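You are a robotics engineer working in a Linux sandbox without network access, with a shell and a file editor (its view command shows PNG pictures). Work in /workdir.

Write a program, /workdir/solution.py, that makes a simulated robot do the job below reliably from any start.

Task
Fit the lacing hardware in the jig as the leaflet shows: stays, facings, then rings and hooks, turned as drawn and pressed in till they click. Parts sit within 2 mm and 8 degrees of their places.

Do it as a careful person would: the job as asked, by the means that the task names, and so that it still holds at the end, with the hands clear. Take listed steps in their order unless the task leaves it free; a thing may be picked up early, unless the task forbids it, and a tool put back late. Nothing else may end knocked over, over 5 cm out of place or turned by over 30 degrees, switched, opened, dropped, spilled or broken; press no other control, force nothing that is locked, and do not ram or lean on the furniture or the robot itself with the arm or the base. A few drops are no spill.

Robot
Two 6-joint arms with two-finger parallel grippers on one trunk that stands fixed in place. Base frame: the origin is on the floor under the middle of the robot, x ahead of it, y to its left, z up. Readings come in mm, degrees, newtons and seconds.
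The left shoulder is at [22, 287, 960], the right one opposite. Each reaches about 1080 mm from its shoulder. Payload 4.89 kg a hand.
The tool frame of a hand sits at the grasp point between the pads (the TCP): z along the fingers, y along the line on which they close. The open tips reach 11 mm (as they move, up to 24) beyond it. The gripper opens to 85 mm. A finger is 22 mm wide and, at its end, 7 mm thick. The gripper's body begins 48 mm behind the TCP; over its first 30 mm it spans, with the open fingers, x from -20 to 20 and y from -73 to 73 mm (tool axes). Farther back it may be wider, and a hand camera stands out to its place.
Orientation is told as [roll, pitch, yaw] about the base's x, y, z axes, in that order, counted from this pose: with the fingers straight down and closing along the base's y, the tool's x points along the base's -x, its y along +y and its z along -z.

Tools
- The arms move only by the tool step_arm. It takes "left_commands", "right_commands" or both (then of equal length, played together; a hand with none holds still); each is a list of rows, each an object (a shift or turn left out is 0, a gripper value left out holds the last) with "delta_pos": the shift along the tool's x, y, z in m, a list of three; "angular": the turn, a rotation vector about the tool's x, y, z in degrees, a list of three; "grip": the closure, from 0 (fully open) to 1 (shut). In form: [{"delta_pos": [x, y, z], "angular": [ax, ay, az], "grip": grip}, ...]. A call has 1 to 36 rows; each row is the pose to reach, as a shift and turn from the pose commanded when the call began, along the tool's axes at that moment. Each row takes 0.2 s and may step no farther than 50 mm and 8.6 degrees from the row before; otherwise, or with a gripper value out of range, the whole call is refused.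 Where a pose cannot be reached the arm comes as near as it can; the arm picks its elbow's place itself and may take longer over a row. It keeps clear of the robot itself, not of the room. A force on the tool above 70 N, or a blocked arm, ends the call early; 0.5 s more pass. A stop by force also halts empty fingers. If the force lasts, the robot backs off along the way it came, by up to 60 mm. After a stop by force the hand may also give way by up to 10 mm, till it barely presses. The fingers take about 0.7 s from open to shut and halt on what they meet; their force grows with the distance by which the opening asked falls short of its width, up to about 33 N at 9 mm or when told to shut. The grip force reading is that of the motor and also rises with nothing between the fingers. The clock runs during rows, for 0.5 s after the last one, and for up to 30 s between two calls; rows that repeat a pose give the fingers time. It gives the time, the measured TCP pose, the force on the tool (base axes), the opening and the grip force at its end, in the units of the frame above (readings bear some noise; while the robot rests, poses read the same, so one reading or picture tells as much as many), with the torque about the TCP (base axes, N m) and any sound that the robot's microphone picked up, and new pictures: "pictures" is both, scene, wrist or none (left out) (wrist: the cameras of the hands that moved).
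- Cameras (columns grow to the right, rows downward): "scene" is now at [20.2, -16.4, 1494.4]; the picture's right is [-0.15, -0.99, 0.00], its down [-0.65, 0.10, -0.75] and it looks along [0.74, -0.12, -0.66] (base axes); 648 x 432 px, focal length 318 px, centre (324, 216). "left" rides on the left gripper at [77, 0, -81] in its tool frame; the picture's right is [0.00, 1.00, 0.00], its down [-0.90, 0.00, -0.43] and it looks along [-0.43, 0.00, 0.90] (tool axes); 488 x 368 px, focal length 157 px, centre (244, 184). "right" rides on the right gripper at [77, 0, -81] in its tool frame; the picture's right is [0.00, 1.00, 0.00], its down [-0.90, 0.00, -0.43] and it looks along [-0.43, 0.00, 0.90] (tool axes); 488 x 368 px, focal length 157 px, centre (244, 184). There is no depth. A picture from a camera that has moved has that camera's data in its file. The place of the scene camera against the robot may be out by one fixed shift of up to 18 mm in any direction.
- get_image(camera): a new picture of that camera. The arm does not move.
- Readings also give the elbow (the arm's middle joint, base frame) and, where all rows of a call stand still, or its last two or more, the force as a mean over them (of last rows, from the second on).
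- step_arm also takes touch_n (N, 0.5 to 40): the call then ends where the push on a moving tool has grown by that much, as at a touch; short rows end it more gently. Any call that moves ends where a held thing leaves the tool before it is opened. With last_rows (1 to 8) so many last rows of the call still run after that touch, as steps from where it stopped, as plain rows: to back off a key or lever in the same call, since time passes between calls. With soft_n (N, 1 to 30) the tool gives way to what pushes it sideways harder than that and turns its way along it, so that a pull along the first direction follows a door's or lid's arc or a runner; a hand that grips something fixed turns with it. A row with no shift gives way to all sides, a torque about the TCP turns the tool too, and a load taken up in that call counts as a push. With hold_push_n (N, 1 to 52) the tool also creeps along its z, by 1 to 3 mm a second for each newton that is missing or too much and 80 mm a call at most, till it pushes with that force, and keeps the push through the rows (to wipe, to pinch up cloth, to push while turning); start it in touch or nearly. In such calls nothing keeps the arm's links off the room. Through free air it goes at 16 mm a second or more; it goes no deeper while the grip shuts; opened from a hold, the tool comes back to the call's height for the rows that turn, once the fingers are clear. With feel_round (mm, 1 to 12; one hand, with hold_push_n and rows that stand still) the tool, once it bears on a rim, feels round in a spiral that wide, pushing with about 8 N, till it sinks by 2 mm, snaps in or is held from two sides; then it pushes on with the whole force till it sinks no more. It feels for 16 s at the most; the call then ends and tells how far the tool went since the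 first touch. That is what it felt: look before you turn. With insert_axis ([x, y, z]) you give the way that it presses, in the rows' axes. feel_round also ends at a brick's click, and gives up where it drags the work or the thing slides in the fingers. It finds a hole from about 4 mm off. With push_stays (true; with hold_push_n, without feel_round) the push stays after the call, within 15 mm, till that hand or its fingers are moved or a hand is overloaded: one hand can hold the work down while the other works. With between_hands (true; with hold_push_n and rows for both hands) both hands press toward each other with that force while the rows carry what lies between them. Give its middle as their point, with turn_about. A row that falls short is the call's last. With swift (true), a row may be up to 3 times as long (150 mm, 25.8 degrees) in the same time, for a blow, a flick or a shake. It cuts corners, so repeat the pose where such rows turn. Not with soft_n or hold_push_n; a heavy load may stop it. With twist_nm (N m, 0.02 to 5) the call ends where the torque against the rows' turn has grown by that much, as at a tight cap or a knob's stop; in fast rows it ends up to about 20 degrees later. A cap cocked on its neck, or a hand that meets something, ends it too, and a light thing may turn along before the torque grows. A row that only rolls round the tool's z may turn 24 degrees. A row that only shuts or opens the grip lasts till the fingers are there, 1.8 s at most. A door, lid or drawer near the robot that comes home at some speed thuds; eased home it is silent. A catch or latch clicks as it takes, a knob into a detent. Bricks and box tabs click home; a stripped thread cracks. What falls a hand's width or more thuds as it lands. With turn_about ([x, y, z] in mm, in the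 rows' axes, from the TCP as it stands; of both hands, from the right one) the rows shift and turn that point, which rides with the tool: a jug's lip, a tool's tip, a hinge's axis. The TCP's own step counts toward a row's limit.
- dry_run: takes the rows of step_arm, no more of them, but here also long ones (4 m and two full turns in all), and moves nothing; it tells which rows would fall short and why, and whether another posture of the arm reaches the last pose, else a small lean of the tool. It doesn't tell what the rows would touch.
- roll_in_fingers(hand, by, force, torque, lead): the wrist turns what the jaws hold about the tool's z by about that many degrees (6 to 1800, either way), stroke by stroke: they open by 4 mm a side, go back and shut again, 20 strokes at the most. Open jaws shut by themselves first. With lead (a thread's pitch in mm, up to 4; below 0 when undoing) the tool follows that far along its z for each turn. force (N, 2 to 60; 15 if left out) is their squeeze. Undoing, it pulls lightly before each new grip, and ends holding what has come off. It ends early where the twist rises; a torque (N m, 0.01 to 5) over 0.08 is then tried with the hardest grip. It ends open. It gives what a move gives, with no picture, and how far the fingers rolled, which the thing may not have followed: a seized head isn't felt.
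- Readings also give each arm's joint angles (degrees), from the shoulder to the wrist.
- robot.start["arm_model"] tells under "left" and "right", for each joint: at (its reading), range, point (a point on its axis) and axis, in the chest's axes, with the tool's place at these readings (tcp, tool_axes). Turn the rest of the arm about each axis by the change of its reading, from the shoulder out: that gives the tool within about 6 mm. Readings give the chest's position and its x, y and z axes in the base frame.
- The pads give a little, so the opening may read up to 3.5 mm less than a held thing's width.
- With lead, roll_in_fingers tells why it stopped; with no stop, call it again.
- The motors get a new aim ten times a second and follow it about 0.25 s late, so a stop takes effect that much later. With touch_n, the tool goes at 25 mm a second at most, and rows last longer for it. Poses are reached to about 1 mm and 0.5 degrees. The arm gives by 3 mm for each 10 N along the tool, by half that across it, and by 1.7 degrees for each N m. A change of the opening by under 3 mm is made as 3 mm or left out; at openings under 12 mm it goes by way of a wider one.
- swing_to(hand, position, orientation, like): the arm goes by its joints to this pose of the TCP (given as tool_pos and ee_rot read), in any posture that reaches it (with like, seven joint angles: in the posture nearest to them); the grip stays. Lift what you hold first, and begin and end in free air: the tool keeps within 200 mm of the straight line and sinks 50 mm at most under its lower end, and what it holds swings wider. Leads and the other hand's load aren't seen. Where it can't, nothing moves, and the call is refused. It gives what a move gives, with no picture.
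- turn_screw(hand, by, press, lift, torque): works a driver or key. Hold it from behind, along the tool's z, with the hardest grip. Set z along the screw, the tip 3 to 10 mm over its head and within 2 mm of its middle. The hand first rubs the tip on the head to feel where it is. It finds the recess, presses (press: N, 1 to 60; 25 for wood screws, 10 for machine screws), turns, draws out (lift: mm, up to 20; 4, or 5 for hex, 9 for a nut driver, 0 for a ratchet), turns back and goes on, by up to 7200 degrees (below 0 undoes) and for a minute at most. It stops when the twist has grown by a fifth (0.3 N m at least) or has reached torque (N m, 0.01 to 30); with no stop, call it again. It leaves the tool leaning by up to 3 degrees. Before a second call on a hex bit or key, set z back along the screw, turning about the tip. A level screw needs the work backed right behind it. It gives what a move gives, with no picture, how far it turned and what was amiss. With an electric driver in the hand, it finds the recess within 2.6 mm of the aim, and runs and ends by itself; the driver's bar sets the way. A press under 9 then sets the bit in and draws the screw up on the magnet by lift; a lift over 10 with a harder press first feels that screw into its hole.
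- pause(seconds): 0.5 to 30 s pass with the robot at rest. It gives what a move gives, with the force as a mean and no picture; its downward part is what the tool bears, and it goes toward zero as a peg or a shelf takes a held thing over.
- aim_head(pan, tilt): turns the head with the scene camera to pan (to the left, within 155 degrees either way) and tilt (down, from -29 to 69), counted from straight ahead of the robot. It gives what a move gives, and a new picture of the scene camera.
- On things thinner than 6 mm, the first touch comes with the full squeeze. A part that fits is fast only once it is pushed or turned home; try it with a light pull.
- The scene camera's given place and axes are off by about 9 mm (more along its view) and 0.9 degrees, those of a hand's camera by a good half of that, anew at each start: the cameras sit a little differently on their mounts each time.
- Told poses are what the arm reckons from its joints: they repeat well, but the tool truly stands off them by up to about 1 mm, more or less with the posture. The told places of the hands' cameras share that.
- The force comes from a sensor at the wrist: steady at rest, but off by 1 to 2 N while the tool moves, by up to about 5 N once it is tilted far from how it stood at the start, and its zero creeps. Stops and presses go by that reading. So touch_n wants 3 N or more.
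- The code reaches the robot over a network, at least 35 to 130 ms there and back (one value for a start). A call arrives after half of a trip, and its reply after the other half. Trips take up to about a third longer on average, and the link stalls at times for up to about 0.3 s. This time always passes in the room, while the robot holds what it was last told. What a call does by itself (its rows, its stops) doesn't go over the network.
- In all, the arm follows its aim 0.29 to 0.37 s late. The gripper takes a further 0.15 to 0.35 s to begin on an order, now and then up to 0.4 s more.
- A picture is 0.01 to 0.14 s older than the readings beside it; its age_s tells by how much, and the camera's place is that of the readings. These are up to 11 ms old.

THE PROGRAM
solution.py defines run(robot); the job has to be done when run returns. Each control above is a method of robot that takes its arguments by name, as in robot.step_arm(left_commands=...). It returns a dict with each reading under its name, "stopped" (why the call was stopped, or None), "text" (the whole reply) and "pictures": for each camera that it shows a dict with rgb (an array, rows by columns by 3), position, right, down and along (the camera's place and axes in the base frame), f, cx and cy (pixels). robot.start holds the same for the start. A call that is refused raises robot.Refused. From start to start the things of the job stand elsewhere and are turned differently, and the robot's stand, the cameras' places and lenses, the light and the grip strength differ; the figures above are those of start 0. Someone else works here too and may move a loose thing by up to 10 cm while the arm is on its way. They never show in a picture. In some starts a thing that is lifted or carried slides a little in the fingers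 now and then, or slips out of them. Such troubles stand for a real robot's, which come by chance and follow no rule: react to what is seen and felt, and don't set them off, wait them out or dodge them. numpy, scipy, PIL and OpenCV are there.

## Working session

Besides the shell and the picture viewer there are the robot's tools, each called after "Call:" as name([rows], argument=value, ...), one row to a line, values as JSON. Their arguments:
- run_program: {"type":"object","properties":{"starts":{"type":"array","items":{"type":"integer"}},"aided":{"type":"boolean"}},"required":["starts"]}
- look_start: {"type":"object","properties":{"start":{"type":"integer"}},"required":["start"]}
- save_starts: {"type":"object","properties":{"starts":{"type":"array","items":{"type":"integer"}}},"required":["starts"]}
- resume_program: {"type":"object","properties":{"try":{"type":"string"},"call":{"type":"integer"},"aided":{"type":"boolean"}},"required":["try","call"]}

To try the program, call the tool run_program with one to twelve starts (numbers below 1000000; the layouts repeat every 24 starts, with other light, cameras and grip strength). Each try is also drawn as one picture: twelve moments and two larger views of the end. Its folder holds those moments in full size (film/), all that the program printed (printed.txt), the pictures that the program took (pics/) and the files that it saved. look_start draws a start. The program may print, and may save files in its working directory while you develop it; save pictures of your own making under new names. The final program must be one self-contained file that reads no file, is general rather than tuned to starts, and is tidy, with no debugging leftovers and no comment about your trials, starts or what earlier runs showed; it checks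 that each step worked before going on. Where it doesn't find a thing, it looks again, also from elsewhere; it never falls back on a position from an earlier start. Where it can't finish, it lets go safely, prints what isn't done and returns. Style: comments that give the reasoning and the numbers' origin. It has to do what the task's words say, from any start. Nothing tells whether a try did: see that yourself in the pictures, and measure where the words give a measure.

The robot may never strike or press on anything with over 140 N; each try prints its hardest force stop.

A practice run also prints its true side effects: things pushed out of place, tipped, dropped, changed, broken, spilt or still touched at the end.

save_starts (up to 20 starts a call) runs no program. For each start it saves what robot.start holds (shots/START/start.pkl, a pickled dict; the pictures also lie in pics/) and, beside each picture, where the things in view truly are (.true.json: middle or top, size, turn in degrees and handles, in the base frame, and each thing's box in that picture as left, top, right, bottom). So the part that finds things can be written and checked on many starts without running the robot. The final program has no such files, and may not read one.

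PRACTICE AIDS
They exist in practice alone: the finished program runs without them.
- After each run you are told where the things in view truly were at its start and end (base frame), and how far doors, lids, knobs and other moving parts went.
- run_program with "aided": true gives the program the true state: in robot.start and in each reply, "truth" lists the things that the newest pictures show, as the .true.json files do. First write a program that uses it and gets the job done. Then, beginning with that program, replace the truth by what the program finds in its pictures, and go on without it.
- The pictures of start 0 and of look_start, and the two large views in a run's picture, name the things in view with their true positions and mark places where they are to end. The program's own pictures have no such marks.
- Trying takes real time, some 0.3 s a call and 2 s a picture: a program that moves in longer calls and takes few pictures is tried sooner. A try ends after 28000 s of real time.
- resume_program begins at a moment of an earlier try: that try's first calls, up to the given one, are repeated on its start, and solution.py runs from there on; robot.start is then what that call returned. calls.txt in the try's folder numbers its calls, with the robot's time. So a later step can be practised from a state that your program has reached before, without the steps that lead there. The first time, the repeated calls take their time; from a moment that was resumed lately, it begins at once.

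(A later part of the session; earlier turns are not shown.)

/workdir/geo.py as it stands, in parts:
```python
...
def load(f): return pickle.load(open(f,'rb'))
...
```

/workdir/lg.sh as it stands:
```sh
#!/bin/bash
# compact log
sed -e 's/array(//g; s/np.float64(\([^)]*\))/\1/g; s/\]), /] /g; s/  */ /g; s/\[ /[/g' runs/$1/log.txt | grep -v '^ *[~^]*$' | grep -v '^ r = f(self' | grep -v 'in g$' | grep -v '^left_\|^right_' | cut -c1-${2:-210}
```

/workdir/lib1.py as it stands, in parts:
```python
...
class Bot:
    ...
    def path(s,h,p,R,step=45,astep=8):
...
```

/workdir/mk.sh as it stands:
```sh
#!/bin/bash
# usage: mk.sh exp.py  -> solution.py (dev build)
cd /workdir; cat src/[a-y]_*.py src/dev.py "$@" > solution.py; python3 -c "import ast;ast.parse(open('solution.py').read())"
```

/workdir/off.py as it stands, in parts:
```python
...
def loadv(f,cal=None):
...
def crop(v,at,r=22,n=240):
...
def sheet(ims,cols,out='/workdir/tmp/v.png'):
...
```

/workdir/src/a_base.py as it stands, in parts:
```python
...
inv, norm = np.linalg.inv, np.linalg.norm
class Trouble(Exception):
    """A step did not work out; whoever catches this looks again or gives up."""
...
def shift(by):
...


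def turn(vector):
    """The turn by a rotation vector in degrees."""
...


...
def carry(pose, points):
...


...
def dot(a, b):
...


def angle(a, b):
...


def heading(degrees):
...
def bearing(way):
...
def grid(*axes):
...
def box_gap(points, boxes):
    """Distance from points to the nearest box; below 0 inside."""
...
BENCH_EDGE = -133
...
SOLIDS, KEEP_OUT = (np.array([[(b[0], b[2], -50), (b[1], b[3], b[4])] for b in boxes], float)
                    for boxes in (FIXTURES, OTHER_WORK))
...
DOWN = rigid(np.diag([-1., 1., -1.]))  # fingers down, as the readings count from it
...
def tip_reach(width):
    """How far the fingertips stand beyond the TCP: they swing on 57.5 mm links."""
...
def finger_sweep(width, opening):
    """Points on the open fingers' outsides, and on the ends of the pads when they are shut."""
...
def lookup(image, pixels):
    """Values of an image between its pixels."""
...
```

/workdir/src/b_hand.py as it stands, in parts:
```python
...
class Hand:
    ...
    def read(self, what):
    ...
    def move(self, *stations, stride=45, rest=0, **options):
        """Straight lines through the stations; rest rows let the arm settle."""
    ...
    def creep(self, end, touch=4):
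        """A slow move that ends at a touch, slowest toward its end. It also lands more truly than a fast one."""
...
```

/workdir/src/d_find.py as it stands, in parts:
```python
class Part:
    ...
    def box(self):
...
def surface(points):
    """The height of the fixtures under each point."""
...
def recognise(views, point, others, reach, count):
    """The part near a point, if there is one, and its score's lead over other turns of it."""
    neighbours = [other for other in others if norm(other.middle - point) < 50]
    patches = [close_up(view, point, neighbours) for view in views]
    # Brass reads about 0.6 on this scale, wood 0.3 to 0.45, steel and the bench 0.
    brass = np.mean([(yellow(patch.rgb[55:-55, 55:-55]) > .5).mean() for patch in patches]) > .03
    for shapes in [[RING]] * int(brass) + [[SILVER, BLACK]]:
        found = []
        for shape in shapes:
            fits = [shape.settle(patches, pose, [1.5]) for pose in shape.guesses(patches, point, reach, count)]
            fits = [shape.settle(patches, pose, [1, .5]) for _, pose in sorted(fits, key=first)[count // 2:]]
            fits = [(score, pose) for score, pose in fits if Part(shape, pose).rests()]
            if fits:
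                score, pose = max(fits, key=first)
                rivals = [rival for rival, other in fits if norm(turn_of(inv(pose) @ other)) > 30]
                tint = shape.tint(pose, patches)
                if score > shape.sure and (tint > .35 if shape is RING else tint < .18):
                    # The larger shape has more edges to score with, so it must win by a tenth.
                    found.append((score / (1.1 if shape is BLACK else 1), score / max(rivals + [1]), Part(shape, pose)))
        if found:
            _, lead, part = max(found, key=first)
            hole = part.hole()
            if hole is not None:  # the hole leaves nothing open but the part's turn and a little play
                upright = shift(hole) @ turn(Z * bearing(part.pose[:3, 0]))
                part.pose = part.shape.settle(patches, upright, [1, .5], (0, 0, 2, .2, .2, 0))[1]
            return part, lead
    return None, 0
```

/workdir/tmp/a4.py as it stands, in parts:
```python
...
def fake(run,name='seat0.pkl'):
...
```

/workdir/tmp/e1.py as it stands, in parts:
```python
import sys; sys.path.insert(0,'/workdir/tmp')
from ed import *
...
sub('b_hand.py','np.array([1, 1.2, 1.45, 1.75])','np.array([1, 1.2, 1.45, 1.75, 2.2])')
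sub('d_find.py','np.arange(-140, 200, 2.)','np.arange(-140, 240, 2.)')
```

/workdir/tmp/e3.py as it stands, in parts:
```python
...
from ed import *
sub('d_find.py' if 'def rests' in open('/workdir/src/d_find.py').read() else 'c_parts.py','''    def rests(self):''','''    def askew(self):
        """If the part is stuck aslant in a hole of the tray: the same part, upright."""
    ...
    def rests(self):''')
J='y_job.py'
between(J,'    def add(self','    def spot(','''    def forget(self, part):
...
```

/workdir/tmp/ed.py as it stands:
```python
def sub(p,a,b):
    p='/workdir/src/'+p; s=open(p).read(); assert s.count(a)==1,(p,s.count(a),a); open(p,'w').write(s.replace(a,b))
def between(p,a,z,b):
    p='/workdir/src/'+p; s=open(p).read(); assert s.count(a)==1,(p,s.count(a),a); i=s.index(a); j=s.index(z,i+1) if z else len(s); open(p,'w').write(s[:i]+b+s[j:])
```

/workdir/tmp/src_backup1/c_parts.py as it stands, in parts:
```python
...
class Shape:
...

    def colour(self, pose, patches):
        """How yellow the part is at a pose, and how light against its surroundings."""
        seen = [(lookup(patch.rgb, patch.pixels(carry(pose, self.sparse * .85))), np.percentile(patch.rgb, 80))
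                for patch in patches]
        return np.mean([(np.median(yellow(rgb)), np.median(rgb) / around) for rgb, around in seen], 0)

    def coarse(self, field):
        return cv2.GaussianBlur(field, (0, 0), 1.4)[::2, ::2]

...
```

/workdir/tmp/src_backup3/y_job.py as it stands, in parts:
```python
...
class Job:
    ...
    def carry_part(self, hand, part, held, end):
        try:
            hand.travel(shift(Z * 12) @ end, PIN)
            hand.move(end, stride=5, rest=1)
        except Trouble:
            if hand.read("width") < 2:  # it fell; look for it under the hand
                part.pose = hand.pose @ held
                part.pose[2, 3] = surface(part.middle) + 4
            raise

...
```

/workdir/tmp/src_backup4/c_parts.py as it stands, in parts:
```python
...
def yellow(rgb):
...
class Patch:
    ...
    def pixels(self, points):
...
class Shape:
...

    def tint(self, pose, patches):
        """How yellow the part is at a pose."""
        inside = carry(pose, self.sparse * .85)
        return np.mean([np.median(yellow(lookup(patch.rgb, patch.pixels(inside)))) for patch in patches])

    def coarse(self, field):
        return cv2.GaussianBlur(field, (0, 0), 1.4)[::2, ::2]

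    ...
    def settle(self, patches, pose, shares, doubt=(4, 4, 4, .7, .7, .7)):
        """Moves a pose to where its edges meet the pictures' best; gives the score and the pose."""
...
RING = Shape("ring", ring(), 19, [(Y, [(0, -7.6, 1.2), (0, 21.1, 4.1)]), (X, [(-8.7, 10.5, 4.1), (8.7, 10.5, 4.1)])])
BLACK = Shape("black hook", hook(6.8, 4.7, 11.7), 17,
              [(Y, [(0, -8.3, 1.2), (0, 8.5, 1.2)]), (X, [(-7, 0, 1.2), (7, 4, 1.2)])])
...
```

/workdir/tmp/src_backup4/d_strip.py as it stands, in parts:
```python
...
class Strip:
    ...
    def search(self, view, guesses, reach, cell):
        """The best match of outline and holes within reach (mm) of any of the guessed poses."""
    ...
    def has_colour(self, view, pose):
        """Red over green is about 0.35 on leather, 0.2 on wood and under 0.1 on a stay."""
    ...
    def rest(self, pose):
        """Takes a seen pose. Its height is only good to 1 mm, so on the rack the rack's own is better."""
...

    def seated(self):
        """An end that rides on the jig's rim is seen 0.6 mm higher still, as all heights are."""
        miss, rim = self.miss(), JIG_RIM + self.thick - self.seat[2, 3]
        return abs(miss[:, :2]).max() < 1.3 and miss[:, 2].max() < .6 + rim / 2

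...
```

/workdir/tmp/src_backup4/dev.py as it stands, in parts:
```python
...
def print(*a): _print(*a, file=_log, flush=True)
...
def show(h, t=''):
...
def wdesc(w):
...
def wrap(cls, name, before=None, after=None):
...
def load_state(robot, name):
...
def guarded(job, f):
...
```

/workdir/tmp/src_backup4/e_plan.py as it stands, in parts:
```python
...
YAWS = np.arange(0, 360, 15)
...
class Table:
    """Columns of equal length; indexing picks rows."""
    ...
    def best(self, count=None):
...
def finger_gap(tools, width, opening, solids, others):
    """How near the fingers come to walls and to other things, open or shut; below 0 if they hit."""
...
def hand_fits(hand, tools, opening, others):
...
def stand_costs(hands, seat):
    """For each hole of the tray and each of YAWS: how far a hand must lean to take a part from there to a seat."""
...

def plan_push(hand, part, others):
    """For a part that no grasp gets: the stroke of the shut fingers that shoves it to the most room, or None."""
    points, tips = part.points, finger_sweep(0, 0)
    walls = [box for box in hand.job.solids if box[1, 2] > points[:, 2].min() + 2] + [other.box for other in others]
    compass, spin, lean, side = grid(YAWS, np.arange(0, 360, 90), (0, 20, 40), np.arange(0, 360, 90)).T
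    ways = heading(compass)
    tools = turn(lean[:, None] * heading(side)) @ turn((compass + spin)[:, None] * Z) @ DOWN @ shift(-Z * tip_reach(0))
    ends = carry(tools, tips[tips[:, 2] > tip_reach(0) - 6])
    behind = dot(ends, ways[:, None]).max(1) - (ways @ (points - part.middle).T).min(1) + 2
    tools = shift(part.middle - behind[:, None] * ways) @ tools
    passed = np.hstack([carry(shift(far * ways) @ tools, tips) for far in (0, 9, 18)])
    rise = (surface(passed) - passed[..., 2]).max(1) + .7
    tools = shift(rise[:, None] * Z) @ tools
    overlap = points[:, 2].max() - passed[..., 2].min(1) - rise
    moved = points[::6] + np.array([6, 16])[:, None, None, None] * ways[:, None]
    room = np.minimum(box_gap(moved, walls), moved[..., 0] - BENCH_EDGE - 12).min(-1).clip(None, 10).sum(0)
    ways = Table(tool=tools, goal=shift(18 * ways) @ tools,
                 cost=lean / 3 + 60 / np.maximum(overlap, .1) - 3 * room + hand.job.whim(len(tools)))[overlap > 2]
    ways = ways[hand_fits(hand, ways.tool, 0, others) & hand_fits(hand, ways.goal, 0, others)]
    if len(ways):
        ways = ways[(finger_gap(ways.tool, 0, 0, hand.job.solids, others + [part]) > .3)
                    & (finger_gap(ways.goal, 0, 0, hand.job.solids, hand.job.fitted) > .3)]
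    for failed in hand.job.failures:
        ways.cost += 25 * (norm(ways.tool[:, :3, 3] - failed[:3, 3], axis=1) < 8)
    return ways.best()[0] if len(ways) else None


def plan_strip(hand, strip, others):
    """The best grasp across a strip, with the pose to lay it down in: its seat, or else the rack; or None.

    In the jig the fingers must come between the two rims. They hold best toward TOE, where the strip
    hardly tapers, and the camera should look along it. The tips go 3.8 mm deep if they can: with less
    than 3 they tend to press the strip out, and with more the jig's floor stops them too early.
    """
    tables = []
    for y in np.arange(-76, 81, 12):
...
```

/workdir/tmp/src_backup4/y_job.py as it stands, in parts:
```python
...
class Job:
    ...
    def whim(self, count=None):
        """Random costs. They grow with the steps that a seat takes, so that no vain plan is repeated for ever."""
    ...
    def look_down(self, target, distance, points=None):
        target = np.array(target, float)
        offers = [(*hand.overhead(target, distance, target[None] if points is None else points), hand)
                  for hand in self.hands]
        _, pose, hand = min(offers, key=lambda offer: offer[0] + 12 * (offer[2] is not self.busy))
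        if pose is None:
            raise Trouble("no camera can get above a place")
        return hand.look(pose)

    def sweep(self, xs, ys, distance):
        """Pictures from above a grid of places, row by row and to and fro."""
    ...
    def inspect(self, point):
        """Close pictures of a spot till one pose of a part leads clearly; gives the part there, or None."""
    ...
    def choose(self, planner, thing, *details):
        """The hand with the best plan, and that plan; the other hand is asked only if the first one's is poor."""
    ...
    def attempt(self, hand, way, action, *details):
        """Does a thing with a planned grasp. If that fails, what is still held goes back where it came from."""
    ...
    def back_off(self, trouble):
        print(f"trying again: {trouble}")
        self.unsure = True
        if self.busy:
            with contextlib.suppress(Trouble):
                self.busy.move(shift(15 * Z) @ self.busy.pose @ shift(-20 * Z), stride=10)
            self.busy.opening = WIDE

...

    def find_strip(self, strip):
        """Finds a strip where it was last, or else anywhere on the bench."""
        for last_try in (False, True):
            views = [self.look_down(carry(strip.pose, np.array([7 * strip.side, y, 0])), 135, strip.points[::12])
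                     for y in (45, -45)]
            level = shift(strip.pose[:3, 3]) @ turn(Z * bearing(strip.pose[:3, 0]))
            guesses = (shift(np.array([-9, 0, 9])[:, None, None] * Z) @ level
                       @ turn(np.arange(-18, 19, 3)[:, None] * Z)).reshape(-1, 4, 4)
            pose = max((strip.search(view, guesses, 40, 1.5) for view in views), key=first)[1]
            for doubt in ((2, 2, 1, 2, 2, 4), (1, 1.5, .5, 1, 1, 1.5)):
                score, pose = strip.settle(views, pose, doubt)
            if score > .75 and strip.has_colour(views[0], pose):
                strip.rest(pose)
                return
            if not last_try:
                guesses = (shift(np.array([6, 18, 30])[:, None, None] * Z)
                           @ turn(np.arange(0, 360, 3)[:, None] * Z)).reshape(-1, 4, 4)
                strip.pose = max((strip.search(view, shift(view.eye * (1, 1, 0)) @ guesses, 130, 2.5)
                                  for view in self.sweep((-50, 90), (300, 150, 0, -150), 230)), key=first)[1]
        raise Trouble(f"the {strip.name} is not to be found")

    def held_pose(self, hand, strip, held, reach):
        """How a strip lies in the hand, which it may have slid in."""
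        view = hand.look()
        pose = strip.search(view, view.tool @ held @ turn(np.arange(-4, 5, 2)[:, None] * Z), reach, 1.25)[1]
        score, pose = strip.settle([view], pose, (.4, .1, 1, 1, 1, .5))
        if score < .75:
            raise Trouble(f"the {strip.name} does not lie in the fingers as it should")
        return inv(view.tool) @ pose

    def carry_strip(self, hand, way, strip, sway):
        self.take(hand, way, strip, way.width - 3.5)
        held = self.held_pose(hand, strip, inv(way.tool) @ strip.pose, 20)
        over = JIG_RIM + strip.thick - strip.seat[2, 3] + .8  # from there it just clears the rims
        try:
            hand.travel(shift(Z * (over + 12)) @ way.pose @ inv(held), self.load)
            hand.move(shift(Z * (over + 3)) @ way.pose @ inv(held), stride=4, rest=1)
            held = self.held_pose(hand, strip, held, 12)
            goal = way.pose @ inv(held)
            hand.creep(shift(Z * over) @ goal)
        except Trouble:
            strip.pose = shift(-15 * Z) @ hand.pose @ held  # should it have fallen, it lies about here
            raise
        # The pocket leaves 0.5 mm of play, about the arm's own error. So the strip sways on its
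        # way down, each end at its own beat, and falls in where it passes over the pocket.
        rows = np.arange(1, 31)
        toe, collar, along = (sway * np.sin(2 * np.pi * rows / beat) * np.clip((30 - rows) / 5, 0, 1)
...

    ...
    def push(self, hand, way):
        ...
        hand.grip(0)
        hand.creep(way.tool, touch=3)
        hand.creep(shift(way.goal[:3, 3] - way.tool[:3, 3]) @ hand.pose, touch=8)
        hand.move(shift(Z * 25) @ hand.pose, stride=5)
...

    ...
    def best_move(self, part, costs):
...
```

```bash
cd /workdir; cat > tmp/e2.py <<'E'
import sys; sys.path.insert(0,'/workdir/tmp')
from ed import *
between('c_parts.py','    def tint(self','    def coarse','''    def colour(self, pose, patches):
        """How yellow the part is at a pose, and how bright against the lighter things round it."""
        inside = carry(pose, self.sparse[self.sparse[:, 2] > 0] * .8)
        seen = [lookup(patch.rgb, patch.pixels(inside)) for patch in patches]
        return np.mean([(np.median(yellow(rgb)), np.median(rgb.mean(1)) / np.percentile(patch.rgb.mean(2), 75))
                        for rgb, patch in zip(seen, patches)], 0)

''')
between('d_find.py','                tint = shape.tint','        if found:','''                tint, shine = shape.colour(pose, patches)
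                if score > shape.sure and (tint > .35 if shape is RING else tint < .18):
                    # The black hook is the larger, with more edges to score with. It must win by the
                    # more, the brighter the thing is: black shines about 0.2, silver mostly over 0.4.
                    handicap = .85 + shine if shape is BLACK else 1
                    found.append((score / handicap, score / max(rivals + [1]), Part(shape, pose)))
''')
between('e_plan.py','def plan_push','def plan_strip','''def plan_push(hand, part, others):
    """For a part that no grasp gets: the stroke of the shut fingers that brings it to the most room, or None.

    They shove it from behind. Where they cannot get behind it, they come down on its top and drag it.
    """
    points, tips = part.points, finger_sweep(0, 0)
    top = points[points[:, 2] > points[:, 2].max() - 1].mean(0)
    walls = [box for box in hand.job.solids if box[1, 2] > points[:, 2].min() + 2] + [other.box for other in others]
    compass, spin, lean, side, drag = grid(YAWS, range(0, 360, 90), (0, 20, 40), range(0, 360, 90), (0, 1)).T
    ways = heading(compass)
    tools = turn(lean[:, None] * heading(side)) @ turn((compass + spin)[:, None] * Z) @ DOWN @ shift(-Z * tip_reach(0))
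    ends = carry(tools, tips[tips[:, 2] > tip_reach(0) - 6])
    behind = dot(ends, ways[:, None]).max(1) - (ways @ (points - part.middle).T).min(1) + 2
    tools = shift(np.where(drag[:, None], top + 3 * ways, part.middle - behind[:, None] * ways)) @ tools
    passed = np.hstack([carry(shift(far * ways) @ tools, tips) for far in (0, 9, 18)])
    rise = (surface(passed) - passed[..., 2]).max(1) + .7
    tools = shift(rise[:, None] * Z) @ tools
    overlap = top[2] - passed[..., 2].min(1) - rise
    moved = points[::6] + np.array([6, 16])[:, None, None, None] * ways[:, None]
    room = np.minimum(box_gap(moved, walls), moved[..., 0] - BENCH_EDGE - 12).min(-1).clip(None, 10).sum(0)
    cost = lean / 3 + drag * (20 + lean / 3) + 60 / np.maximum(overlap, .1) - 3 * room + hand.job.whim(len(tools))
    ways = Table(tool=tools, goal=shift(18 * ways) @ tools, drag=drag > 0, cost=cost)[overlap > 2]
    ways = ways[hand_fits(hand, ways.tool, 0, others) & hand_fits(hand, ways.goal, 0, others)]
    if len(ways):
        ways = ways[(finger_gap(ways.tool, 0, 0, hand.job.solids, others) > .3)
                    & ((finger_gap(ways.tool, 0, 0, [], [part]) > .3) | ways.drag)
                    & (finger_gap(ways.goal, 0, 0, hand.job.solids, hand.job.fitted) > .3)]
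    for failed in hand.job.failures:
        ways.cost += 25 * (norm(ways.tool[:, :3, 3] - failed[:3, 3], axis=1) < 8)
    return ways.best()[0] if len(ways) else None


''')
sub('y_job.py','''        target = np.array(target, float)
        offers''','''        target = np.array(target, float)
        target[2] = max(target[2], surface(target) - 2)
        offers''')
sub('y_job.py','''        if self.busy:
            with''','''        if self.busy and self.busy.pose[2, 3] < 200:
            with''')
between('y_job.py','    def find_strip','    def held_pose','''    def sight(self, strip):
        """Looks for a strip within 40 mm of where it is thought to be; tells whether it is there."""
        views = [self.look_down(carry(strip.pose, np.array([7 * strip.side, y, 0])), 135, strip.points[::12])
                 for y in (45, -45)]
        level = shift(strip.pose[:3, 3]) @ turn(Z * bearing(strip.pose[:3, 0]))
        guesses = (shift(np.array([-9, 0, 9])[:, None, None] * Z) @ level
                   @ turn(np.arange(-18, 19, 3)[:, None] * Z)).reshape(-1, 4, 4)
        pose = max((strip.search(view, guesses, 40, 1.5) for view in views), key=first)[1]
        for doubt in ((2, 2, 1, 2, 2, 4), (1, 1.5, .5, 1, 1, 1.5)):
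            score, pose = strip.settle(views, pose, doubt)
        there = score > .75 and strip.has_colour(views[0], pose)
        if there:
            strip.rest(pose)
        return there

    def find_strip(self, strip):
        """Finds a strip where it was last, or else anywhere on the bench."""
        with contextlib.suppress(Trouble):
            if self.sight(strip):
                return
        guesses = (shift(np.array([6, 18, 30])[:, None, None] * Z)
                   @ turn(np.arange(0, 360, 3)[:, None] * Z)).reshape(-1, 4, 4)
        strip.pose = max((strip.search(view, shift(view.eye * (1, 1, 0)) @ guesses, 130, 2.5)
                          for view in self.sweep((-50, 90), (300, 150, 0, -150), 230)),
                         key=first, default=(0, strip.pose))[1]
        if not self.sight(strip):
            raise Trouble(f"the {strip.name} is not to be found")

''')
sub('y_job.py','''            strip.pose = shift(-15 * Z) @ hand.pose @ held  # should it have fallen, it lies about here
''','''            if hand.read("width") < 2:
                strip.fall(hand.pose @ held)
''')
sub('d_strip.py','''    def seated(self):''','''    def fall(self, pose):
        """Takes the pose that it should have come to lie in, had it slipped from the fingers at the given one."""
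        self.pose = shift(Z * (surface(carry(pose, self.rim)).max() + self.thick - pose[2, 3])) @ pose

    def seated(self):''')
E
python3 tmp/e2.py; time OMP_NUM_THREADS=1 OPENBLAS_NUM_THREADS=1 PYTHONPATH=$PYTHONPATH:. python3 tmp/m1.py | tail -22
```

```text
170
   -420   78/  44    94/  38    78/ 118    94/  52 
   -330   78/  31    78/ 129    78/  66    94/  76 
   -240   94/  51   114/ 120    78/ 115   114/  42 
   -150  114/ 105   114/ 101   114/ 118    94/ 102 
   -100  114/  89   114/ 176   114/ 131   114/  64 
   -50  114/ infP  143/ 135   114/ infP  114/ 114 
   0  114/ infP  143/  74   143/ 120   143/ infP
   50  114/ 111   143/ 167   143/ 147   114/ infP
   100  114/ 171   114/ 114   114/ infP  114/ 135 
   150   94/  83   114/ 130    94/ 119   114/ 121 
185
   -420   78/  52    94/  75    78/  53    94/  75 
   -330   78/  58    94/  75    78/  38    94/  69 
   -240   94/ 115   114/  77    78/ 120   114/ 131 
   -150  114/ infP  114/ inf   114/ infP  114/ inf 
   -100  143/ inf   143/ inf   114/ infP  143/ infP
   -50  143/ inf   143/ inf   143/ infP  143/ inf 
   0  143/ inf   143/ inf   143/ inf   143/ inf 
   50  143/ inf   143/ inf   143/ inf   143/ inf 
   100  143/ inf   143/ inf   114/ inf   114/ inf 
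   150  114/ infP  114/ infP  143/ infP  114/ 180 
real	1m22.030s
user	2m35.527s
sys	0m3.528s
```

```bash
cd /workdir; for s in 2 8; do python3 -c "
import pickle;print(pickle.load(open('runs/019_start$s/cal.pkl','rb'))['calls'])"; done; cat > exp3.py <<'E'
def run(robot):
    job = load_state(robot, '/workdir/runs/019_start2/cal.pkl')
    global plan_push
    def work():
        orig = Table.best
        for pt, n in (((189, -254, 6), 3), ((85, -137, 14), 2), ((111, -15, 10), 2), ((-120, -179, 9), 2)):
            pt = np.array(pt, float)
            for k in range(n):
                job.loose = []
                part = job.inspect(pt)
                if not part: break
                if k == 0:
                    c, hand, way = job.choose(plan_push, part); print('free choice', c, way and wdesc(way), way and (way.goal - way.tool)[:3, 3])
                Table.best = lambda self, count=None: orig(self[self.drag] if hasattr(self, 'drag') else self, count)
                c, hand, way = job.choose(plan_push, part)
                Table.best = orig
                if way is None: print('no way'); break
                print('dir', (way.goal - way.tool)[:3, 3])
                job.attempt(hand, way, job.push)
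                pt = part.middle
            job.loose = []; job.inspect(pt)
    guarded(job, work)
wrap(Hand, 'creep', after=lambda h, r, *a, **k: show(h, f'  creep {r}'))
E
./mk.sh exp3.py
```

```text
18
18
```

Call:
resume_program(try="019_start2", call=18, aided=true)

```text
start 2: the program ran to its end; ended at 87 s after 3 calls; force stops 0; side effects: none; picture: runs/022_start2/film.png
truly, at the start (base frame, mm): white backing stay middle [648.0, 321.0, 777.0], turned -90.0 degrees; leather facing middle [599.0, 321.0, 777.0], turned -90.0 degrees; white backing stay middle [716.0, 321.0, 777.0], turned 90.0 degrees; leather facing middle [765.0, 321.0, 777.0], turned 90.0 degrees; brass lace ring middle [561.0, -100.0, 768.0], turned -57.0 degrees; brass lace ring middle [621.0, -236.0, 765.0], turned 54.0 degrees; brass lace ring middle [617.0, -157.0, 778.0], turned -90.0 degrees; brass lace ring middle [617.0, -193.0, 778.0], turned -90.0 degrees; brass lace ring middle [662.0, -85.0, 778.0], turned -90.0 degrees; brass lace ring middle [697.0, -243.0, 765.0], turned 97.0 degrees; brass lace ring middle [662.0, -157.0, 778.0], turned -90.0 degrees; brass lace ring middle [662.0, -193.0, 778.0], turned -90.0 degrees; silver speed hook middle [700.0, -121.0, 779.0], turned -90.0 degrees; silver speed hook middle [570.0, -161.0, 766.0], turned 83.0 degrees; silver speed hook middle [766.0, -57.0, 774.0], turned -99.0 degrees; black locking hook middle [577.0, -236.0, 767.0], turned 88.0 degrees
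truly, at the end (base frame, mm): white backing stay middle [648.0, 321.0, 777.0], turned -90.0 degrees; leather facing middle [599.0, 321.0, 777.0], turned -90.0 degrees; white backing stay middle [716.0, 321.0, 777.0], turned 90.0 degrees; leather facing middle [765.0, 321.0, 777.0], turned 90.0 degrees; brass lace ring middle [561.0, -100.0, 768.0], turned -57.0 degrees; brass lace ring middle [621.0, -236.0, 765.0], turned 54.0 degrees; brass lace ring middle [617.0, -157.0, 778.0], turned -90.0 degrees; brass lace ring middle [617.0, -193.0, 778.0], turned -90.0 degrees; brass lace ring middle [662.0, -85.0, 778.0], turned -90.0 degrees; brass lace ring middle [697.0, -243.0, 765.0], turned 97.0 degrees; brass lace ring middle [662.0, -157.0, 778.0], turned -90.0 degrees; brass lace ring middle [662.0, -193.0, 778.0], turned -90.0 degrees; silver speed hook middle [791.0, 65.0, 770.0], turned -126.0 degrees; silver speed hook middle [700.0, -121.0, 779.0], turned -90.0 degrees; silver speed hook middle [793.0, 19.0, 769.0], turned -25.0 degrees; silver speed hook middle [570.0, -161.0, 766.0], turned 83.0 degrees
END fitted 0 laid 0 sim 87 real 15 cpu 4 mem 226
```

```bash
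cd /workdir; ./lg.sh 022_start2 170
```

```text
[87 v2 c3] inspect [189. -254. 6.] -> sil [188.9 -255.9 7. ] yaw -1 t110 (2, 18.55) []
Traceback (most recent call last):
 File "solution.py", line 1899, in guarded
 try: f()
 File "solution.py", line 1915, in work
 c, hand, way = job.choose(plan_push, part); print('free choice', c, way and wdesc(way), way and (way.goal - way.tool)[:3, 3])
 File "solution.py", line 1060, in __len__
 return len(self.cost)
TypeError: object of type 'numpy.float64' has no len()
END fitted 0 laid 0 sim 87 real 15 cpu 4 mem 226
```

```bash
cd /workdir; sed -i "s/print('free choice', c, way and wdesc(way), way and (way.goal - way.tool)\[:3, 3\])/way is None or print('free choice', c, wdesc(way), (way.goal - way.tool)[:3, 3])/" exp3.py; ./mk.sh exp3.py
```

```text
(no output)
```

Call:
resume_program(try="019_start2", call=18, aided=true)

```text
start 2: the program ran to its end; ended at 368 s after 77 calls; force stops 0; side effects: none; picture: runs/023_start2/film.png
truly, at the start (base frame, mm): white backing stay middle [648.0, 321.0, 777.0], turned -90.0 degrees; leather facing middle [599.0, 321.0, 777.0], turned -90.0 degrees; white backing stay middle [716.0, 321.0, 777.0], turned 90.0 degrees; leather facing middle [765.0, 321.0, 777.0], turned 90.0 degrees; brass lace ring middle [561.0, -100.0, 768.0], turned -57.0 degrees; brass lace ring middle [621.0, -236.0, 765.0], turned 54.0 degrees; brass lace ring middle [617.0, -157.0, 778.0], turned -90.0 degrees; brass lace ring middle [617.0, -193.0, 778.0], turned -90.0 degrees; brass lace ring middle [662.0, -85.0, 778.0], turned -90.0 degrees; brass lace ring middle [697.0, -243.0, 765.0], turned 97.0 degrees; brass lace ring middle [662.0, -157.0, 778.0], turned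 -90.0 degrees; brass lace ring middle [662.0, -193.0, 778.0], turned -90.0 degrees; silver speed hook middle [700.0, -121.0, 779.0], turned -90.0 degrees; silver speed hook middle [570.0, -161.0, 766.0], turned 83.0 degrees; silver speed hook middle [766.0, -57.0, 774.0], turned -99.0 degrees; black locking hook middle [577.0, -236.0, 767.0], turned 88.0 degrees
truly, at the end (base frame, mm): white backing stay middle [648.0, 321.0, 777.0], turned -90.0 degrees; leather facing middle [599.0, 321.0, 777.0], turned -90.0 degrees; white backing stay middle [716.0, 321.0, 777.0], turned 90.0 degrees; leather facing middle [765.0, 321.0, 777.0], turned 90.0 degrees; brass lace ring middle [565.0, -97.0, 769.0], turned -63.0 degrees; brass lace ring middle [617.0, -157.0, 778.0], turned -90.0 degrees; brass lace ring middle [617.0, -193.0, 778.0], turned -90.0 degrees; brass lace ring middle [662.0, -85.0, 778.0], turned -90.0 degrees; brass lace ring middle [662.0, -157.0, 778.0], turned -90.0 degrees; brass lace ring middle [662.0, -193.0, 778.0], turned -90.0 degrees; silver speed hook middle [791.0, 65.0, 770.0], turned -127.0 degrees; silver speed hook middle [700.0, -121.0, 779.0], turned -90.0 degrees; silver speed hook middle [793.0, 19.0, 769.0], turned -25.0 degrees; silver speed hook middle [570.0, -161.0, 766.0], turned 83.0 degrees; silver speed hook middle [871.0, -175.0, 766.0], turned -14.0 degrees; silver speed hook middle [766.0, -57.0, 774.0], turned -95.0 degrees
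END fitted 0 laid 0 sim 368 real 242 cpu 42 mem 249
```

```bash
cd /workdir; ./lg.sh 023_start2 150
```

```text
[86 v2 c3] inspect [189. -254. 6.] -> sil [189.1 -255.3 6.4] yaw -11 t109 (2, 1.34) []
free choice -20.704813322079268 pick 20 drag 1 cost -20.7 [-18. 0. 0.]
dir [-18. 0. 0.]
[86 v2 c3] DO push right pick 20 drag 1 cost -20.7
[102 v2 c6] creep True [174.9 -255.3 33.2] F [-0.2, -1.0, 1.3] w 0.0 the force on the tool ch 
[106 v2 c7] creep False [157. -255.3 32.9] F [0.7, -0.7, -0.5] w 0.0 
[120 v5 c11] inspect [189.1 -255.3 6.4] -> sil [188.6 -255.2 6.2] yaw -4 t108 (3, 18.75) [('sil', [188.9, -254.9, 5.7] -14.0, 108)]
dir [-18. 0. 0.]
[120 v5 c11] DO push right pick 20 drag 1 cost -21.1
[130 v5 c14] creep True [175.5 -254. 33.3] F [-0.4, -0.7, 0.9] w 0.0 the force on the tool ch 
[134 v5 c15] creep False [157.5 -254.6 33.4] F [0.7, -0.4, -0.3] w 0.0 
[144 v7 c18] inspect [188.6 -255.2 6.2] -> sil [188.4 -255.3 6. ] yaw 17 t106 (2, 14.47) [('sil', [188.9, -254.9, 5.7] -14.0, 108)]
dir [-18. 0. 0.]
[144 v7 c18] DO push right pick 20 drag 1 cost -21
[155 v7 c21] creep True [176.1 -251.4 33.3] F [0.3, -1.1, 0.9] w 0.0 the force on the tool ch 
[159 v7 c22] creep False [158.5 -251.1 33. ] F [0.4, -1.0, 0.2] w 0.0 
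[169 v9 c25] inspect [188.4 -255.3 6. ] -> sil [188.6 -255. 9.2] yaw -29 t128 (2, 13.1) [('sil', [188.9, -254.9, 5.7] -14.0, 108)]
[177 v11 c27] inspect [85. -137. 14.] -> sil [84.4 -136.8 14.3] yaw -88 t97 (2, 1.47) [('sil', [84. , -136.7, 13.8] -99.0, 95)]
free choice 6.387868752133063 pick 20 drag 0 cost 6.4 [17.4 4.7 0. ]
dir [4.7 17.4 0. ]
[177 v11 c27] DO push right pick 0 drag 1 cost 13.3
[194 v11 c31] creep True [84. -133.9 44. ] F [0.0, 0.3, 1.0] w 0.0 the force on the tool ch 
[198 v11 c32] creep False [89. -116.6 43.2] F [0.0, -0.3, -0.1] w 0.0 
[212 v13 c36] inspect [84.4 -136.8 14.3] -> sil [84. -136.6 14.3] yaw -52 t102 (2, 20.27) [('sil', [84. , -136.7, 13.8] -96.0, 99)]
dir [4.7 17.4 0. ]
[212 v13 c36] DO push right pick 0 drag 1 cost 13.3
[222 v13 c39] creep True [80.9 -134.7 44. ] F [0.6, 0.7, 1.0] w 0.0 the force on the tool ch 
[226 v13 c40] creep False [85.7 -117.8 44.2] F [0.3, -0.5, -0.1] w 0.0 
[235 v15 c43] inspect [84. -136.6 14.3] -> sil [84.4 -137.5 15.9] yaw -176 t91 (2, 22.99) [('sil', [84. , -136.7, 13.8] -95.0, 100)]
[256 v19 c47] inspect [111. -15. 10.] -> sil [109.8 -15.3 10.2] yaw -126 t176 (4, 1.16) [('sil', [109.2, -14.7, 9.8] -126.0, 176)]
free choice -46.129328026734235 pick 0 drag 0 cost -46.1 [18. 0. 0.]
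dir [12.7 12.7 0. ]
[256 v19 c47] DO push right pick 0 drag 1 cost -20.9
[269 v19 c50] creep True [113.2 -12.7 43. ] F [-0.1, -0.1, 0.7] w 0.0 the force on the tool ch 
[273 v19 c51] creep False [125.3 0.5 42.8] F [0.2, 0.2, -0.1] w 0.0 
[285 v21 c54] inspect [109.8 -15.3 10.2] -> sil [110. -15.7 9.7] yaw -127 t175 (2, 1.26) [('sil', [109.2, -14.7, 9.8] -126.0, 177)]
dir [9. 15.6 0. ]
[285 v21 c54] DO push right pick 0 drag 1 cost -15.9
[295 v21 c57] creep True [112.5 -12.9 42.9] F [0.1, -0.2, 1.0] w 0.0 the force on the tool ch 
[299 v21 c58] creep False [121.4 3.1 42.9] F [0.2, 0.4, 0.0] w 0.0 
[310 v23 c61] inspect [110. -15.7 9.7] -> sil [109.8 -15.8 10.1] yaw -127 t176 (2, 1.17) [('sil', [109.2, -14.7, 9.8] -127.0, 178)]
[320 v25 c63] inspect [-120. -179. 9.] -> rin [-120.5 -179.2 9.1] yaw -57 t178 (2, 34.85) [('bra', [-121. , -179.4, 8.1] -57.0, 180)]
free choice 33.5136637952673 pick 0 drag 0 cost 33.5 [12.7 -12.7 0. ]
dir [12.7 -12.7 0. ]
[320 v25 c63] DO push right pick 20 drag 1 cost 78.4
[333 v25 c66] creep False [-121.8 -177.3 39.8] F [1.1, -0.8, 0.7] w 0.0 
[337 v25 c67] creep False [-108.1 -190.2 39.7] F [0.1, -0.2, 0.2] w 0.0 
[345 v27 c70] inspect [-120.5 -179.2 9.1] -> rin [-116.4 -176.4 9.5] yaw -62 t158 (2, 34.12) [('bra', [-117. , -177.4, 9.1] -62.0, 157)]
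dir [0. 18. 0.]
[345 v27 c70] DO push right pick 0 drag 1 cost 80.3
[356 v27 c73] creep True [-108.1 -168.9 38.7] F [0.0, 0.1, 1.1] w 0.0 the force on the tool ch 
[359 v27 c74] creep False [-109.2 -151.2 38.5] F [-0.1, -0.4, -0.4] w 0.0 
[368 v29 c77] inspect [-116.4 -176.4 9.5] -> rin [-116.5 -176.2 9.4] yaw -62 t157 (2, 35.96) [('bra', [-117. , -176.4, 9.1] -63.0, 157)]
END fitted 0 laid 0 sim 368 real 242 cpu 42 mem 249
```

```bash
cd /workdir; cat > tmp/e3.py <<'E'
import sys; sys.path.insert(0,'/workdir/tmp')
from ed import *
sub('d_find.py','score / max(rivals + [1])','score / max(rivals + [shape.sure])')
sub('y_job.py','''        hand.creep(way.tool, touch=3)
        hand.creep(shift(way.goal''','''        if hand.creep(way.tool, touch=3) and way.drag:
            hand.move(shift(-1.5 * Z) @ hand.pose)  # the arm's give turns this into about 5 N
        hand.creep(shift(way.goal''')
E
python3 tmp/e3.py; sed -i 's/(189, -254, 6), 3)/(189, -254, 6), 2)/; s/, ((-120, -179, 9), 2))/, ((-120, -179, 9), 1))/' exp3.py; echo "wrap(Hand, 'move', after=lambda h, r, *a, **k: k or len(a) > 1 or show(h, f'  move'))" >> exp3.py; ./mk.sh exp3.py
```

```text
(no output)
```

Call:
resume_program(try="019_start2", call=18, aided=true)

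```text
start 2: the program ran to its end; ended at 333 s after 69 calls; force stops 0; side effects: none; picture: runs/024_start2/film.png
truly, at the start (base frame, mm): white backing stay middle [648.0, 321.0, 777.0], turned -90.0 degrees; leather facing middle [599.0, 321.0, 777.0], turned -90.0 degrees; white backing stay middle [716.0, 321.0, 777.0], turned 90.0 degrees; leather facing middle [765.0, 321.0, 777.0], turned 90.0 degrees; brass lace ring middle [561.0, -100.0, 768.0], turned -57.0 degrees; brass lace ring middle [621.0, -236.0, 765.0], turned 54.0 degrees; brass lace ring middle [617.0, -157.0, 778.0], turned -90.0 degrees; brass lace ring middle [617.0, -193.0, 778.0], turned -90.0 degrees; brass lace ring middle [662.0, -85.0, 778.0], turned -90.0 degrees; brass lace ring middle [697.0, -243.0, 765.0], turned 97.0 degrees; brass lace ring middle [662.0, -157.0, 778.0], turned -90.0 degrees; brass lace ring middle [662.0, -193.0, 778.0], turned -90.0 degrees; silver speed hook middle [700.0, -121.0, 779.0], turned -90.0 degrees; silver speed hook middle [570.0, -161.0, 766.0], turned 83.0 degrees; silver speed hook middle [766.0, -57.0, 774.0], turned -99.0 degrees; black locking hook middle [577.0, -236.0, 767.0], turned 88.0 degrees
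truly, at the end (base frame, mm): white backing stay middle [648.0, 321.0, 777.0], turned -90.0 degrees; leather facing middle [599.0, 321.0, 777.0], turned -90.0 degrees; white backing stay middle [716.0, 321.0, 777.0], turned 90.0 degrees; leather facing middle [765.0, 321.0, 777.0], turned 90.0 degrees; brass lace ring middle [565.0, -95.0, 768.0], turned -72.0 degrees; brass lace ring middle [617.0, -157.0, 778.0], turned -90.0 degrees; brass lace ring middle [617.0, -193.0, 778.0], turned -90.0 degrees; brass lace ring middle [662.0, -85.0, 778.0], turned -90.0 degrees; brass lace ring middle [662.0, -157.0, 778.0], turned -90.0 degrees; brass lace ring middle [662.0, -193.0, 778.0], turned -90.0 degrees; silver speed hook middle [796.0, 73.0, 766.0], turned -124.0 degrees; silver speed hook middle [700.0, -121.0, 779.0], turned -90.0 degrees; silver speed hook middle [793.0, 19.0, 769.0], turned -25.0 degrees; silver speed hook middle [570.0, -161.0, 766.0], turned 83.0 degrees; silver speed hook middle [871.0, -175.0, 766.0], turned -14.0 degrees; silver speed hook middle [766.0, -57.0, 774.0], turned -90.0 degrees
END fitted 0 laid 0 sim 333 real 205 cpu 38 mem 250
```

```bash
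cd /workdir; ./lg.sh 024_start2 150 | grep -v '^free\|DO'
```

```text
[87 v2 c3] inspect [189. -254. 6.] -> sil [189.1 -255.3 6.2] yaw -10 t107 (2, 1.45) []
dir [-18. 0. 0.]
[102 v2 c6] creep True [175.3 -255.2 33.4] F [0.1, -1.0, 1.2] w 0.0 the force on the tool ch 
[103 v2 c7] move [175.4 -255.2 33.2] F [0.1, -1.2, 3.7] w 0.0 
[106 v2 c8] creep False [157.9 -255. 31.5] F [0.5, -0.6, -0.1] w 0.0 
[121 v5 c12] inspect [189.1 -255.3 6.2] -> sil [188.6 -255.2 5.7] yaw -8 t107 (3, 1.48) [('sil', [188.9, -254.9, 5.7] -14.0, 108)]
dir [-18. 0. 0.]
[132 v5 c15] creep True [174.9 -254.8 33.3] F [-0.1, -0.8, 1.3] w 0.0 the force on the tool ch 
[133 v5 c16] move [175. -254.8 33. ] F [0.0, -1.0, 3.8] w 0.0 
[137 v5 c17] creep False [157.5 -255.4 31.3] F [0.6, -0.5, -0.2] w 0.0 
[147 v7 c20] inspect [188.6 -255.2 5.7] -> sil [188.6 -254.9 6.7] yaw -10 t109 (2, 1.38) [('sil', [188.9, -254.9, 5.7] -14.0, 108)]
[155 v9 c22] inspect [85. -137. 14.] -> sil [84.7 -136.3 13.9] yaw -78 t97 (2, 1.52) [('sil', [84. , -136.7, 13.8] -99.0, 95)]
dir [4.7 17.4 0. ]
[173 v9 c26] creep True [83.6 -133.9 43.7] F [0.1, 0.2, 0.9] w 0.0 the force on the tool ch 
[174 v9 c27] move [83.7 -133.6 43.4] F [-0.3, 0.4, 3.7] w 0.0 
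[178 v9 c28] creep False [87.9 -116.9 41.5] F [0.1, -0.4, -0.4] w 0.0 
[189 v11 c31] inspect [84.7 -136.3 13.9] -> sil [84.3 -136.4 14.9] yaw -77 t100 (2, 1.67) [('sil', [84. , -136.7, 13.8] -96.0, 98)]
dir [4.7 17.4 0. ]
[198 v11 c34] creep True [83.4 -134.1 44. ] F [0.3, 0.0, 1.6] w 0.0 the force on the tool ch 
[199 v11 c35] move [83.5 -133.9 43.8] F [0.1, 0.0, 4.1] w 0.0 
[203 v11 c36] creep False [87.8 -117. 42.4] F [0.3, -0.2, -0.5] w 0.0 
[212 v13 c39] inspect [84.3 -136.4 14.9] -> sil [84.2 -137.7 15.6] yaw -112 t103 (2, 1.26) [('sil', [84. , -136.7, 13.8] -90.0, 108)]
[230 v16 c42] inspect [111. -15. 10.] -> sil [109.9 -15.3 10. ] yaw -127 t174 (3, 1.22) [('sil', [109.2, -14.7, 9.8] -126.0, 176)]
dir [9. 15.6 0. ]
[243 v16 c45] creep True [112.1 -12. 42.8] F [0.1, 0.2, 1.4] w 0.0 the force on the tool ch 
[244 v16 c46] move [112.1 -12. 42.5] F [-0.2, 0.1, 3.7] w 0.0 
[248 v16 c47] creep False [121. 3.5 40.8] F [0.1, -0.3, -0.2] w 0.0 
[265 v19 c51] inspect [109.9 -15.3 10. ] -> sil [115.1 -6.4 6.4] yaw -115 t109 (3, 1.21) [('sil', [115.2, -5.8, 5.7] -125.0, 108)]
dir [9. 15.6 0. ]
[278 v19 c54] creep True [114.5 -4.4 35.6] F [0.0, 0.1, 0.5] w 0.0 the force on the tool ch 
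[279 v19 c55] move [114.6 -4.3 35.4] F [0.0, -0.4, 3.3] w 0.0 
[282 v19 c56] creep False [123.1 10.4 34. ] F [-0.1, 0.2, -0.3] w 0.0 
[293 v21 c59] inspect [115.1 -6.4 6.4] -> sil [114.4 -6.9 5.9] yaw -125 t107 (2, 1.44) [('sil', [114.2, -6.8, 5.7] -124.0, 108)]
[305 v23 c61] inspect [-120. -179. 9.] -> rin [-120.4 -179.1 8.7] yaw -57 t177 (2, 1.88) [('bra', [-121. , -179.4, 8.1] -57.0, 180)]
dir [9. 15.6 0. ]
[320 v23 c64] creep True [-121.5 -172.2 36. ] F [0.7, -0.5, 1.7] w 0.0 the force on the tool ch 
[321 v23 c65] move [-121.3 -172.1 35.5] F [0.2, -0.8, 4.4] w 0.0 
[324 v23 c66] creep False [-113.3 -156.7 35. ] F [-0.8, -0.1, 2.9] w 0.0 
[333 v25 c69] inspect [-120.4 -179.1 8.7] -> rin [-117. -174. 8.6] yaw -72 t177 (2, 1.77) [('bra', [-117. , -174.4, 8.1] -72.0, 180)]
END fitted 0 laid 0 sim 333 real 205 cpu 38 mem 250
```

```bash
cd /workdir; cp tmp/src_backup4/e_plan.py src/e_plan.py; cat > tmp/e3.py <<'E'
import sys; sys.path.insert(0,'/workdir/tmp')
from ed import *
sub('y_job.py','''        if hand.creep(way.tool, touch=3) and way.drag:
            hand.move(shift(-1.5 * Z) @ hand.pose)  # the arm's give turns this into about 5 N
''','''        hand.creep(way.tool, touch=3)
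''')
E
python3 tmp/e3.py; cat > tmp/m2.py <<'E'
import sys; sys.path.insert(0,'tmp')
from a4 import *
job=fake('019_start2','seat0.pkl'); job.steps=0; job.failures=[]
job.solids=np.concatenate([SOLIDS,KEEP_OUT,job.solids[-4:]])
for vs,pt in (((191,192),(194,-255,6)),((193,194),(194,-255,6)),((197,198),(194,-255,6)),((119,120),(189,-254,6))):
    V=[loadv(f'runs/019_start2/v{n:03d}.pkl') for n in vs]
    part,lead=recognise(V,np.array(pt,float),[],10,8); job.loose=[part]
    c,h,w=job.best_move(part,stand_costs(job.hands,job.seats[-1].pose))
    c2,h2,w2=job.choose(plan_push,part)
    print(part.middle,part.box.ravel(),lead,'move',c,'push',c2,None if w2 is None else ((w2.goal-w2.tool)[:3,3],angle(w2.tool[:3,2],-Z)))
E
PYTHONPATH=$PYTHONPATH:. python3 tmp/m2.py
```

```text
[ 194.75 -254.99    5.44] [ 183.88 -263.45   -0.62  203.34 -246.45   11.06] 1.4524109828786584 move inf push 59.370882186302964 (array([12.73, 12.73,  0.  ]), np.float64(39.99999999999999))
[ 194.54 -256.12    5.64] [ 184.14 -264.68   -0.51  203.19 -247.65   11.45] 1.5047996256947032 move inf push 58.776091917436645 (array([12.73, 12.73,  0.  ]), np.float64(39.99999999999999))
[ 194.69 -255.87    5.53] [ 184.27 -264.58   -0.9   203.31 -247.38   11.52] 1.6628703884323863 move inf push 59.279516981279265 (array([12.73, 12.73,  0.  ]), np.float64(39.99999999999999))
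[ 188.94 -254.64    6.22] [ 177.72 -263.2    -0.01  197.44 -246.05   12.06] 1.3805790222541492 move inf push 3.7879833692811076 (array([  4.66, -17.39,   0.  ]), np.float64(19.999999999999993))
```

```bash
cd /workdir; cat > tmp/e4.py <<'E'
import sys; sys.path.insert(0,'/workdir/tmp')
from ed import *
between('e_plan.py','    points, tips = part.points, finger_sweep(0, 0)','    rise = ','''    points, tips = part.points, finger_sweep(0, 0)
    tips = tips[tips[:, 2] > tip_reach(0) - 6]
    walls = [box for box in hand.job.solids if box[1, 2] > points[:, 2].min() + 2] + [other.box for other in others]
    compass, spin, lean, side, aside = grid(YAWS, range(0, 360, 90), (0, 20, 40), range(0, 360, 90), (0, -8, 8)).T
    ways = heading(compass)
    tools = turn(lean[:, None] * heading(side)) @ turn((compass + spin)[:, None] * Z) @ DOWN @ shift(-Z * tip_reach(0))
    behind = dot(carry(tools, tips), ways[:, None]).max(1) - (ways @ (points - part.middle).T).min(1) + 2
    tools = shift(part.middle - behind[:, None] * ways + aside[:, None] * np.cross(Z, ways)) @ tools
    passed = np.hstack([carry(shift(far * ways) @ tools, tips) for far in (0, 9, 18)])
''')
between('e_plan.py','    ways = Table(tool=tools, goal=shift(18','    ways = ways[hand_fits(hand, ways.tool, 0','''    cost = lean / 3 + abs(aside) + 60 / np.maximum(overlap, .1) - 3 * room + hand.job.whim(len(tools))
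    ways = Table(tool=tools, goal=shift(18 * ways) @ tools, cost=cost)[overlap > 2]
''')
E
python3 tmp/e4.py; time PYTHONPATH=$PYTHONPATH:. python3 tmp/m2.py; cat >> tmp/m2.py <<'E'
import resource; print(resource.getrusage(0).ru_maxrss//1024)
job=fake('019_start1','seat5.pkl'); job.steps=0; job.failures=[]
for vs in ((146,147),(148,149),(150,151)):
    V=[loadv(f'runs/019_start1/v{n:03d}.pkl') for n in vs]
    part,lead=recognise(V,np.array((89,-132,12.)),[],10,8); job.loose=[part]
    c,h,w=job.best_move(part,stand_costs(job.hands,job.seats[-1].pose)); t=time.time()
    c2,h2,w2=job.choose(plan_push,part)
    print(time.time()-t,part.middle,part.box.ravel(),lead,'move',c,'push',c2,None if w2 is None else ((w2.goal-w2.tool)[:3,3],angle(w2.tool[:3,2],-Z),carry(w2.tool,Z*tip_reach(0))))
print(resource.getrusage(0).ru_maxrss//1024)
sheet([crop(v,part.middle,35,360)[0] for v in V],2)
E
PYTHONPATH=$PYTHONPATH:. python3 tmp/m2.py | tail -5
```

```text
[ 194.75 -254.99    5.44] [ 183.88 -263.45   -0.62  203.34 -246.45   11.06] 1.4524109828786584 move inf push 21.041595149025056 (array([ -4.66, -17.39,   0.  ]), np.float64(39.99999999999999))
[ 194.54 -256.12    5.64] [ 184.14 -264.68   -0.51  203.19 -247.65   11.45] 1.5047996256947032 move inf push 19.651643379138374 (array([ -4.66, -17.39,   0.  ]), np.float64(39.99999999999999))
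[ 194.69 -255.87    5.53] [ 184.27 -264.58   -0.9   203.31 -247.38   11.52] 1.6628703884323863 move inf push 20.228351100966282 (array([ -4.66, -17.39,   0.  ]), np.float64(39.99999999999999))
[ 188.94 -254.64    6.22] [ 177.72 -263.2    -0.01  197.44 -246.05   12.06] 1.3805790222541492 move inf push -15.306129373259672 (array([ -9.  , -15.59,   0.  ]), np.float64(39.99999999999999))
239
1.0336294174194336 [  88.85 -132.03   12.34] [  77.08 -146.23    7.04   96.84 -121.31   21.5 ] 1.296403924164992 move inf push -7.365561864662375 (array([18.,  0.,  0.]), np.float64(19.999999999999993), array([  68.5 , -132.03,   16.09]))
1.0457797050476074 [  89.38 -132.62   11.76] [  77.53 -146.91    6.92   96.98 -121.56   21.23] 1.453026077612368 move inf push -6.251541724028016 (array([17.39,  4.66,  0.  ]), np.float64(19.999999999999993), array([  69.56, -129.65,   16.99]))
1.1716909408569336 [  90.17 -131.89   11.95] [  78.26 -146.1     6.91   98.05 -121.03   21.3 ] 1.4013046165084164 move inf push -12.40637479166552 (array([15.59,  9.  ,  0.  ]), np.float64(19.999999999999993), array([  74.55, -140.91,   20.83]))
295
real	0m11.118s
user	0m13.725s
sys	0m0.444s
```

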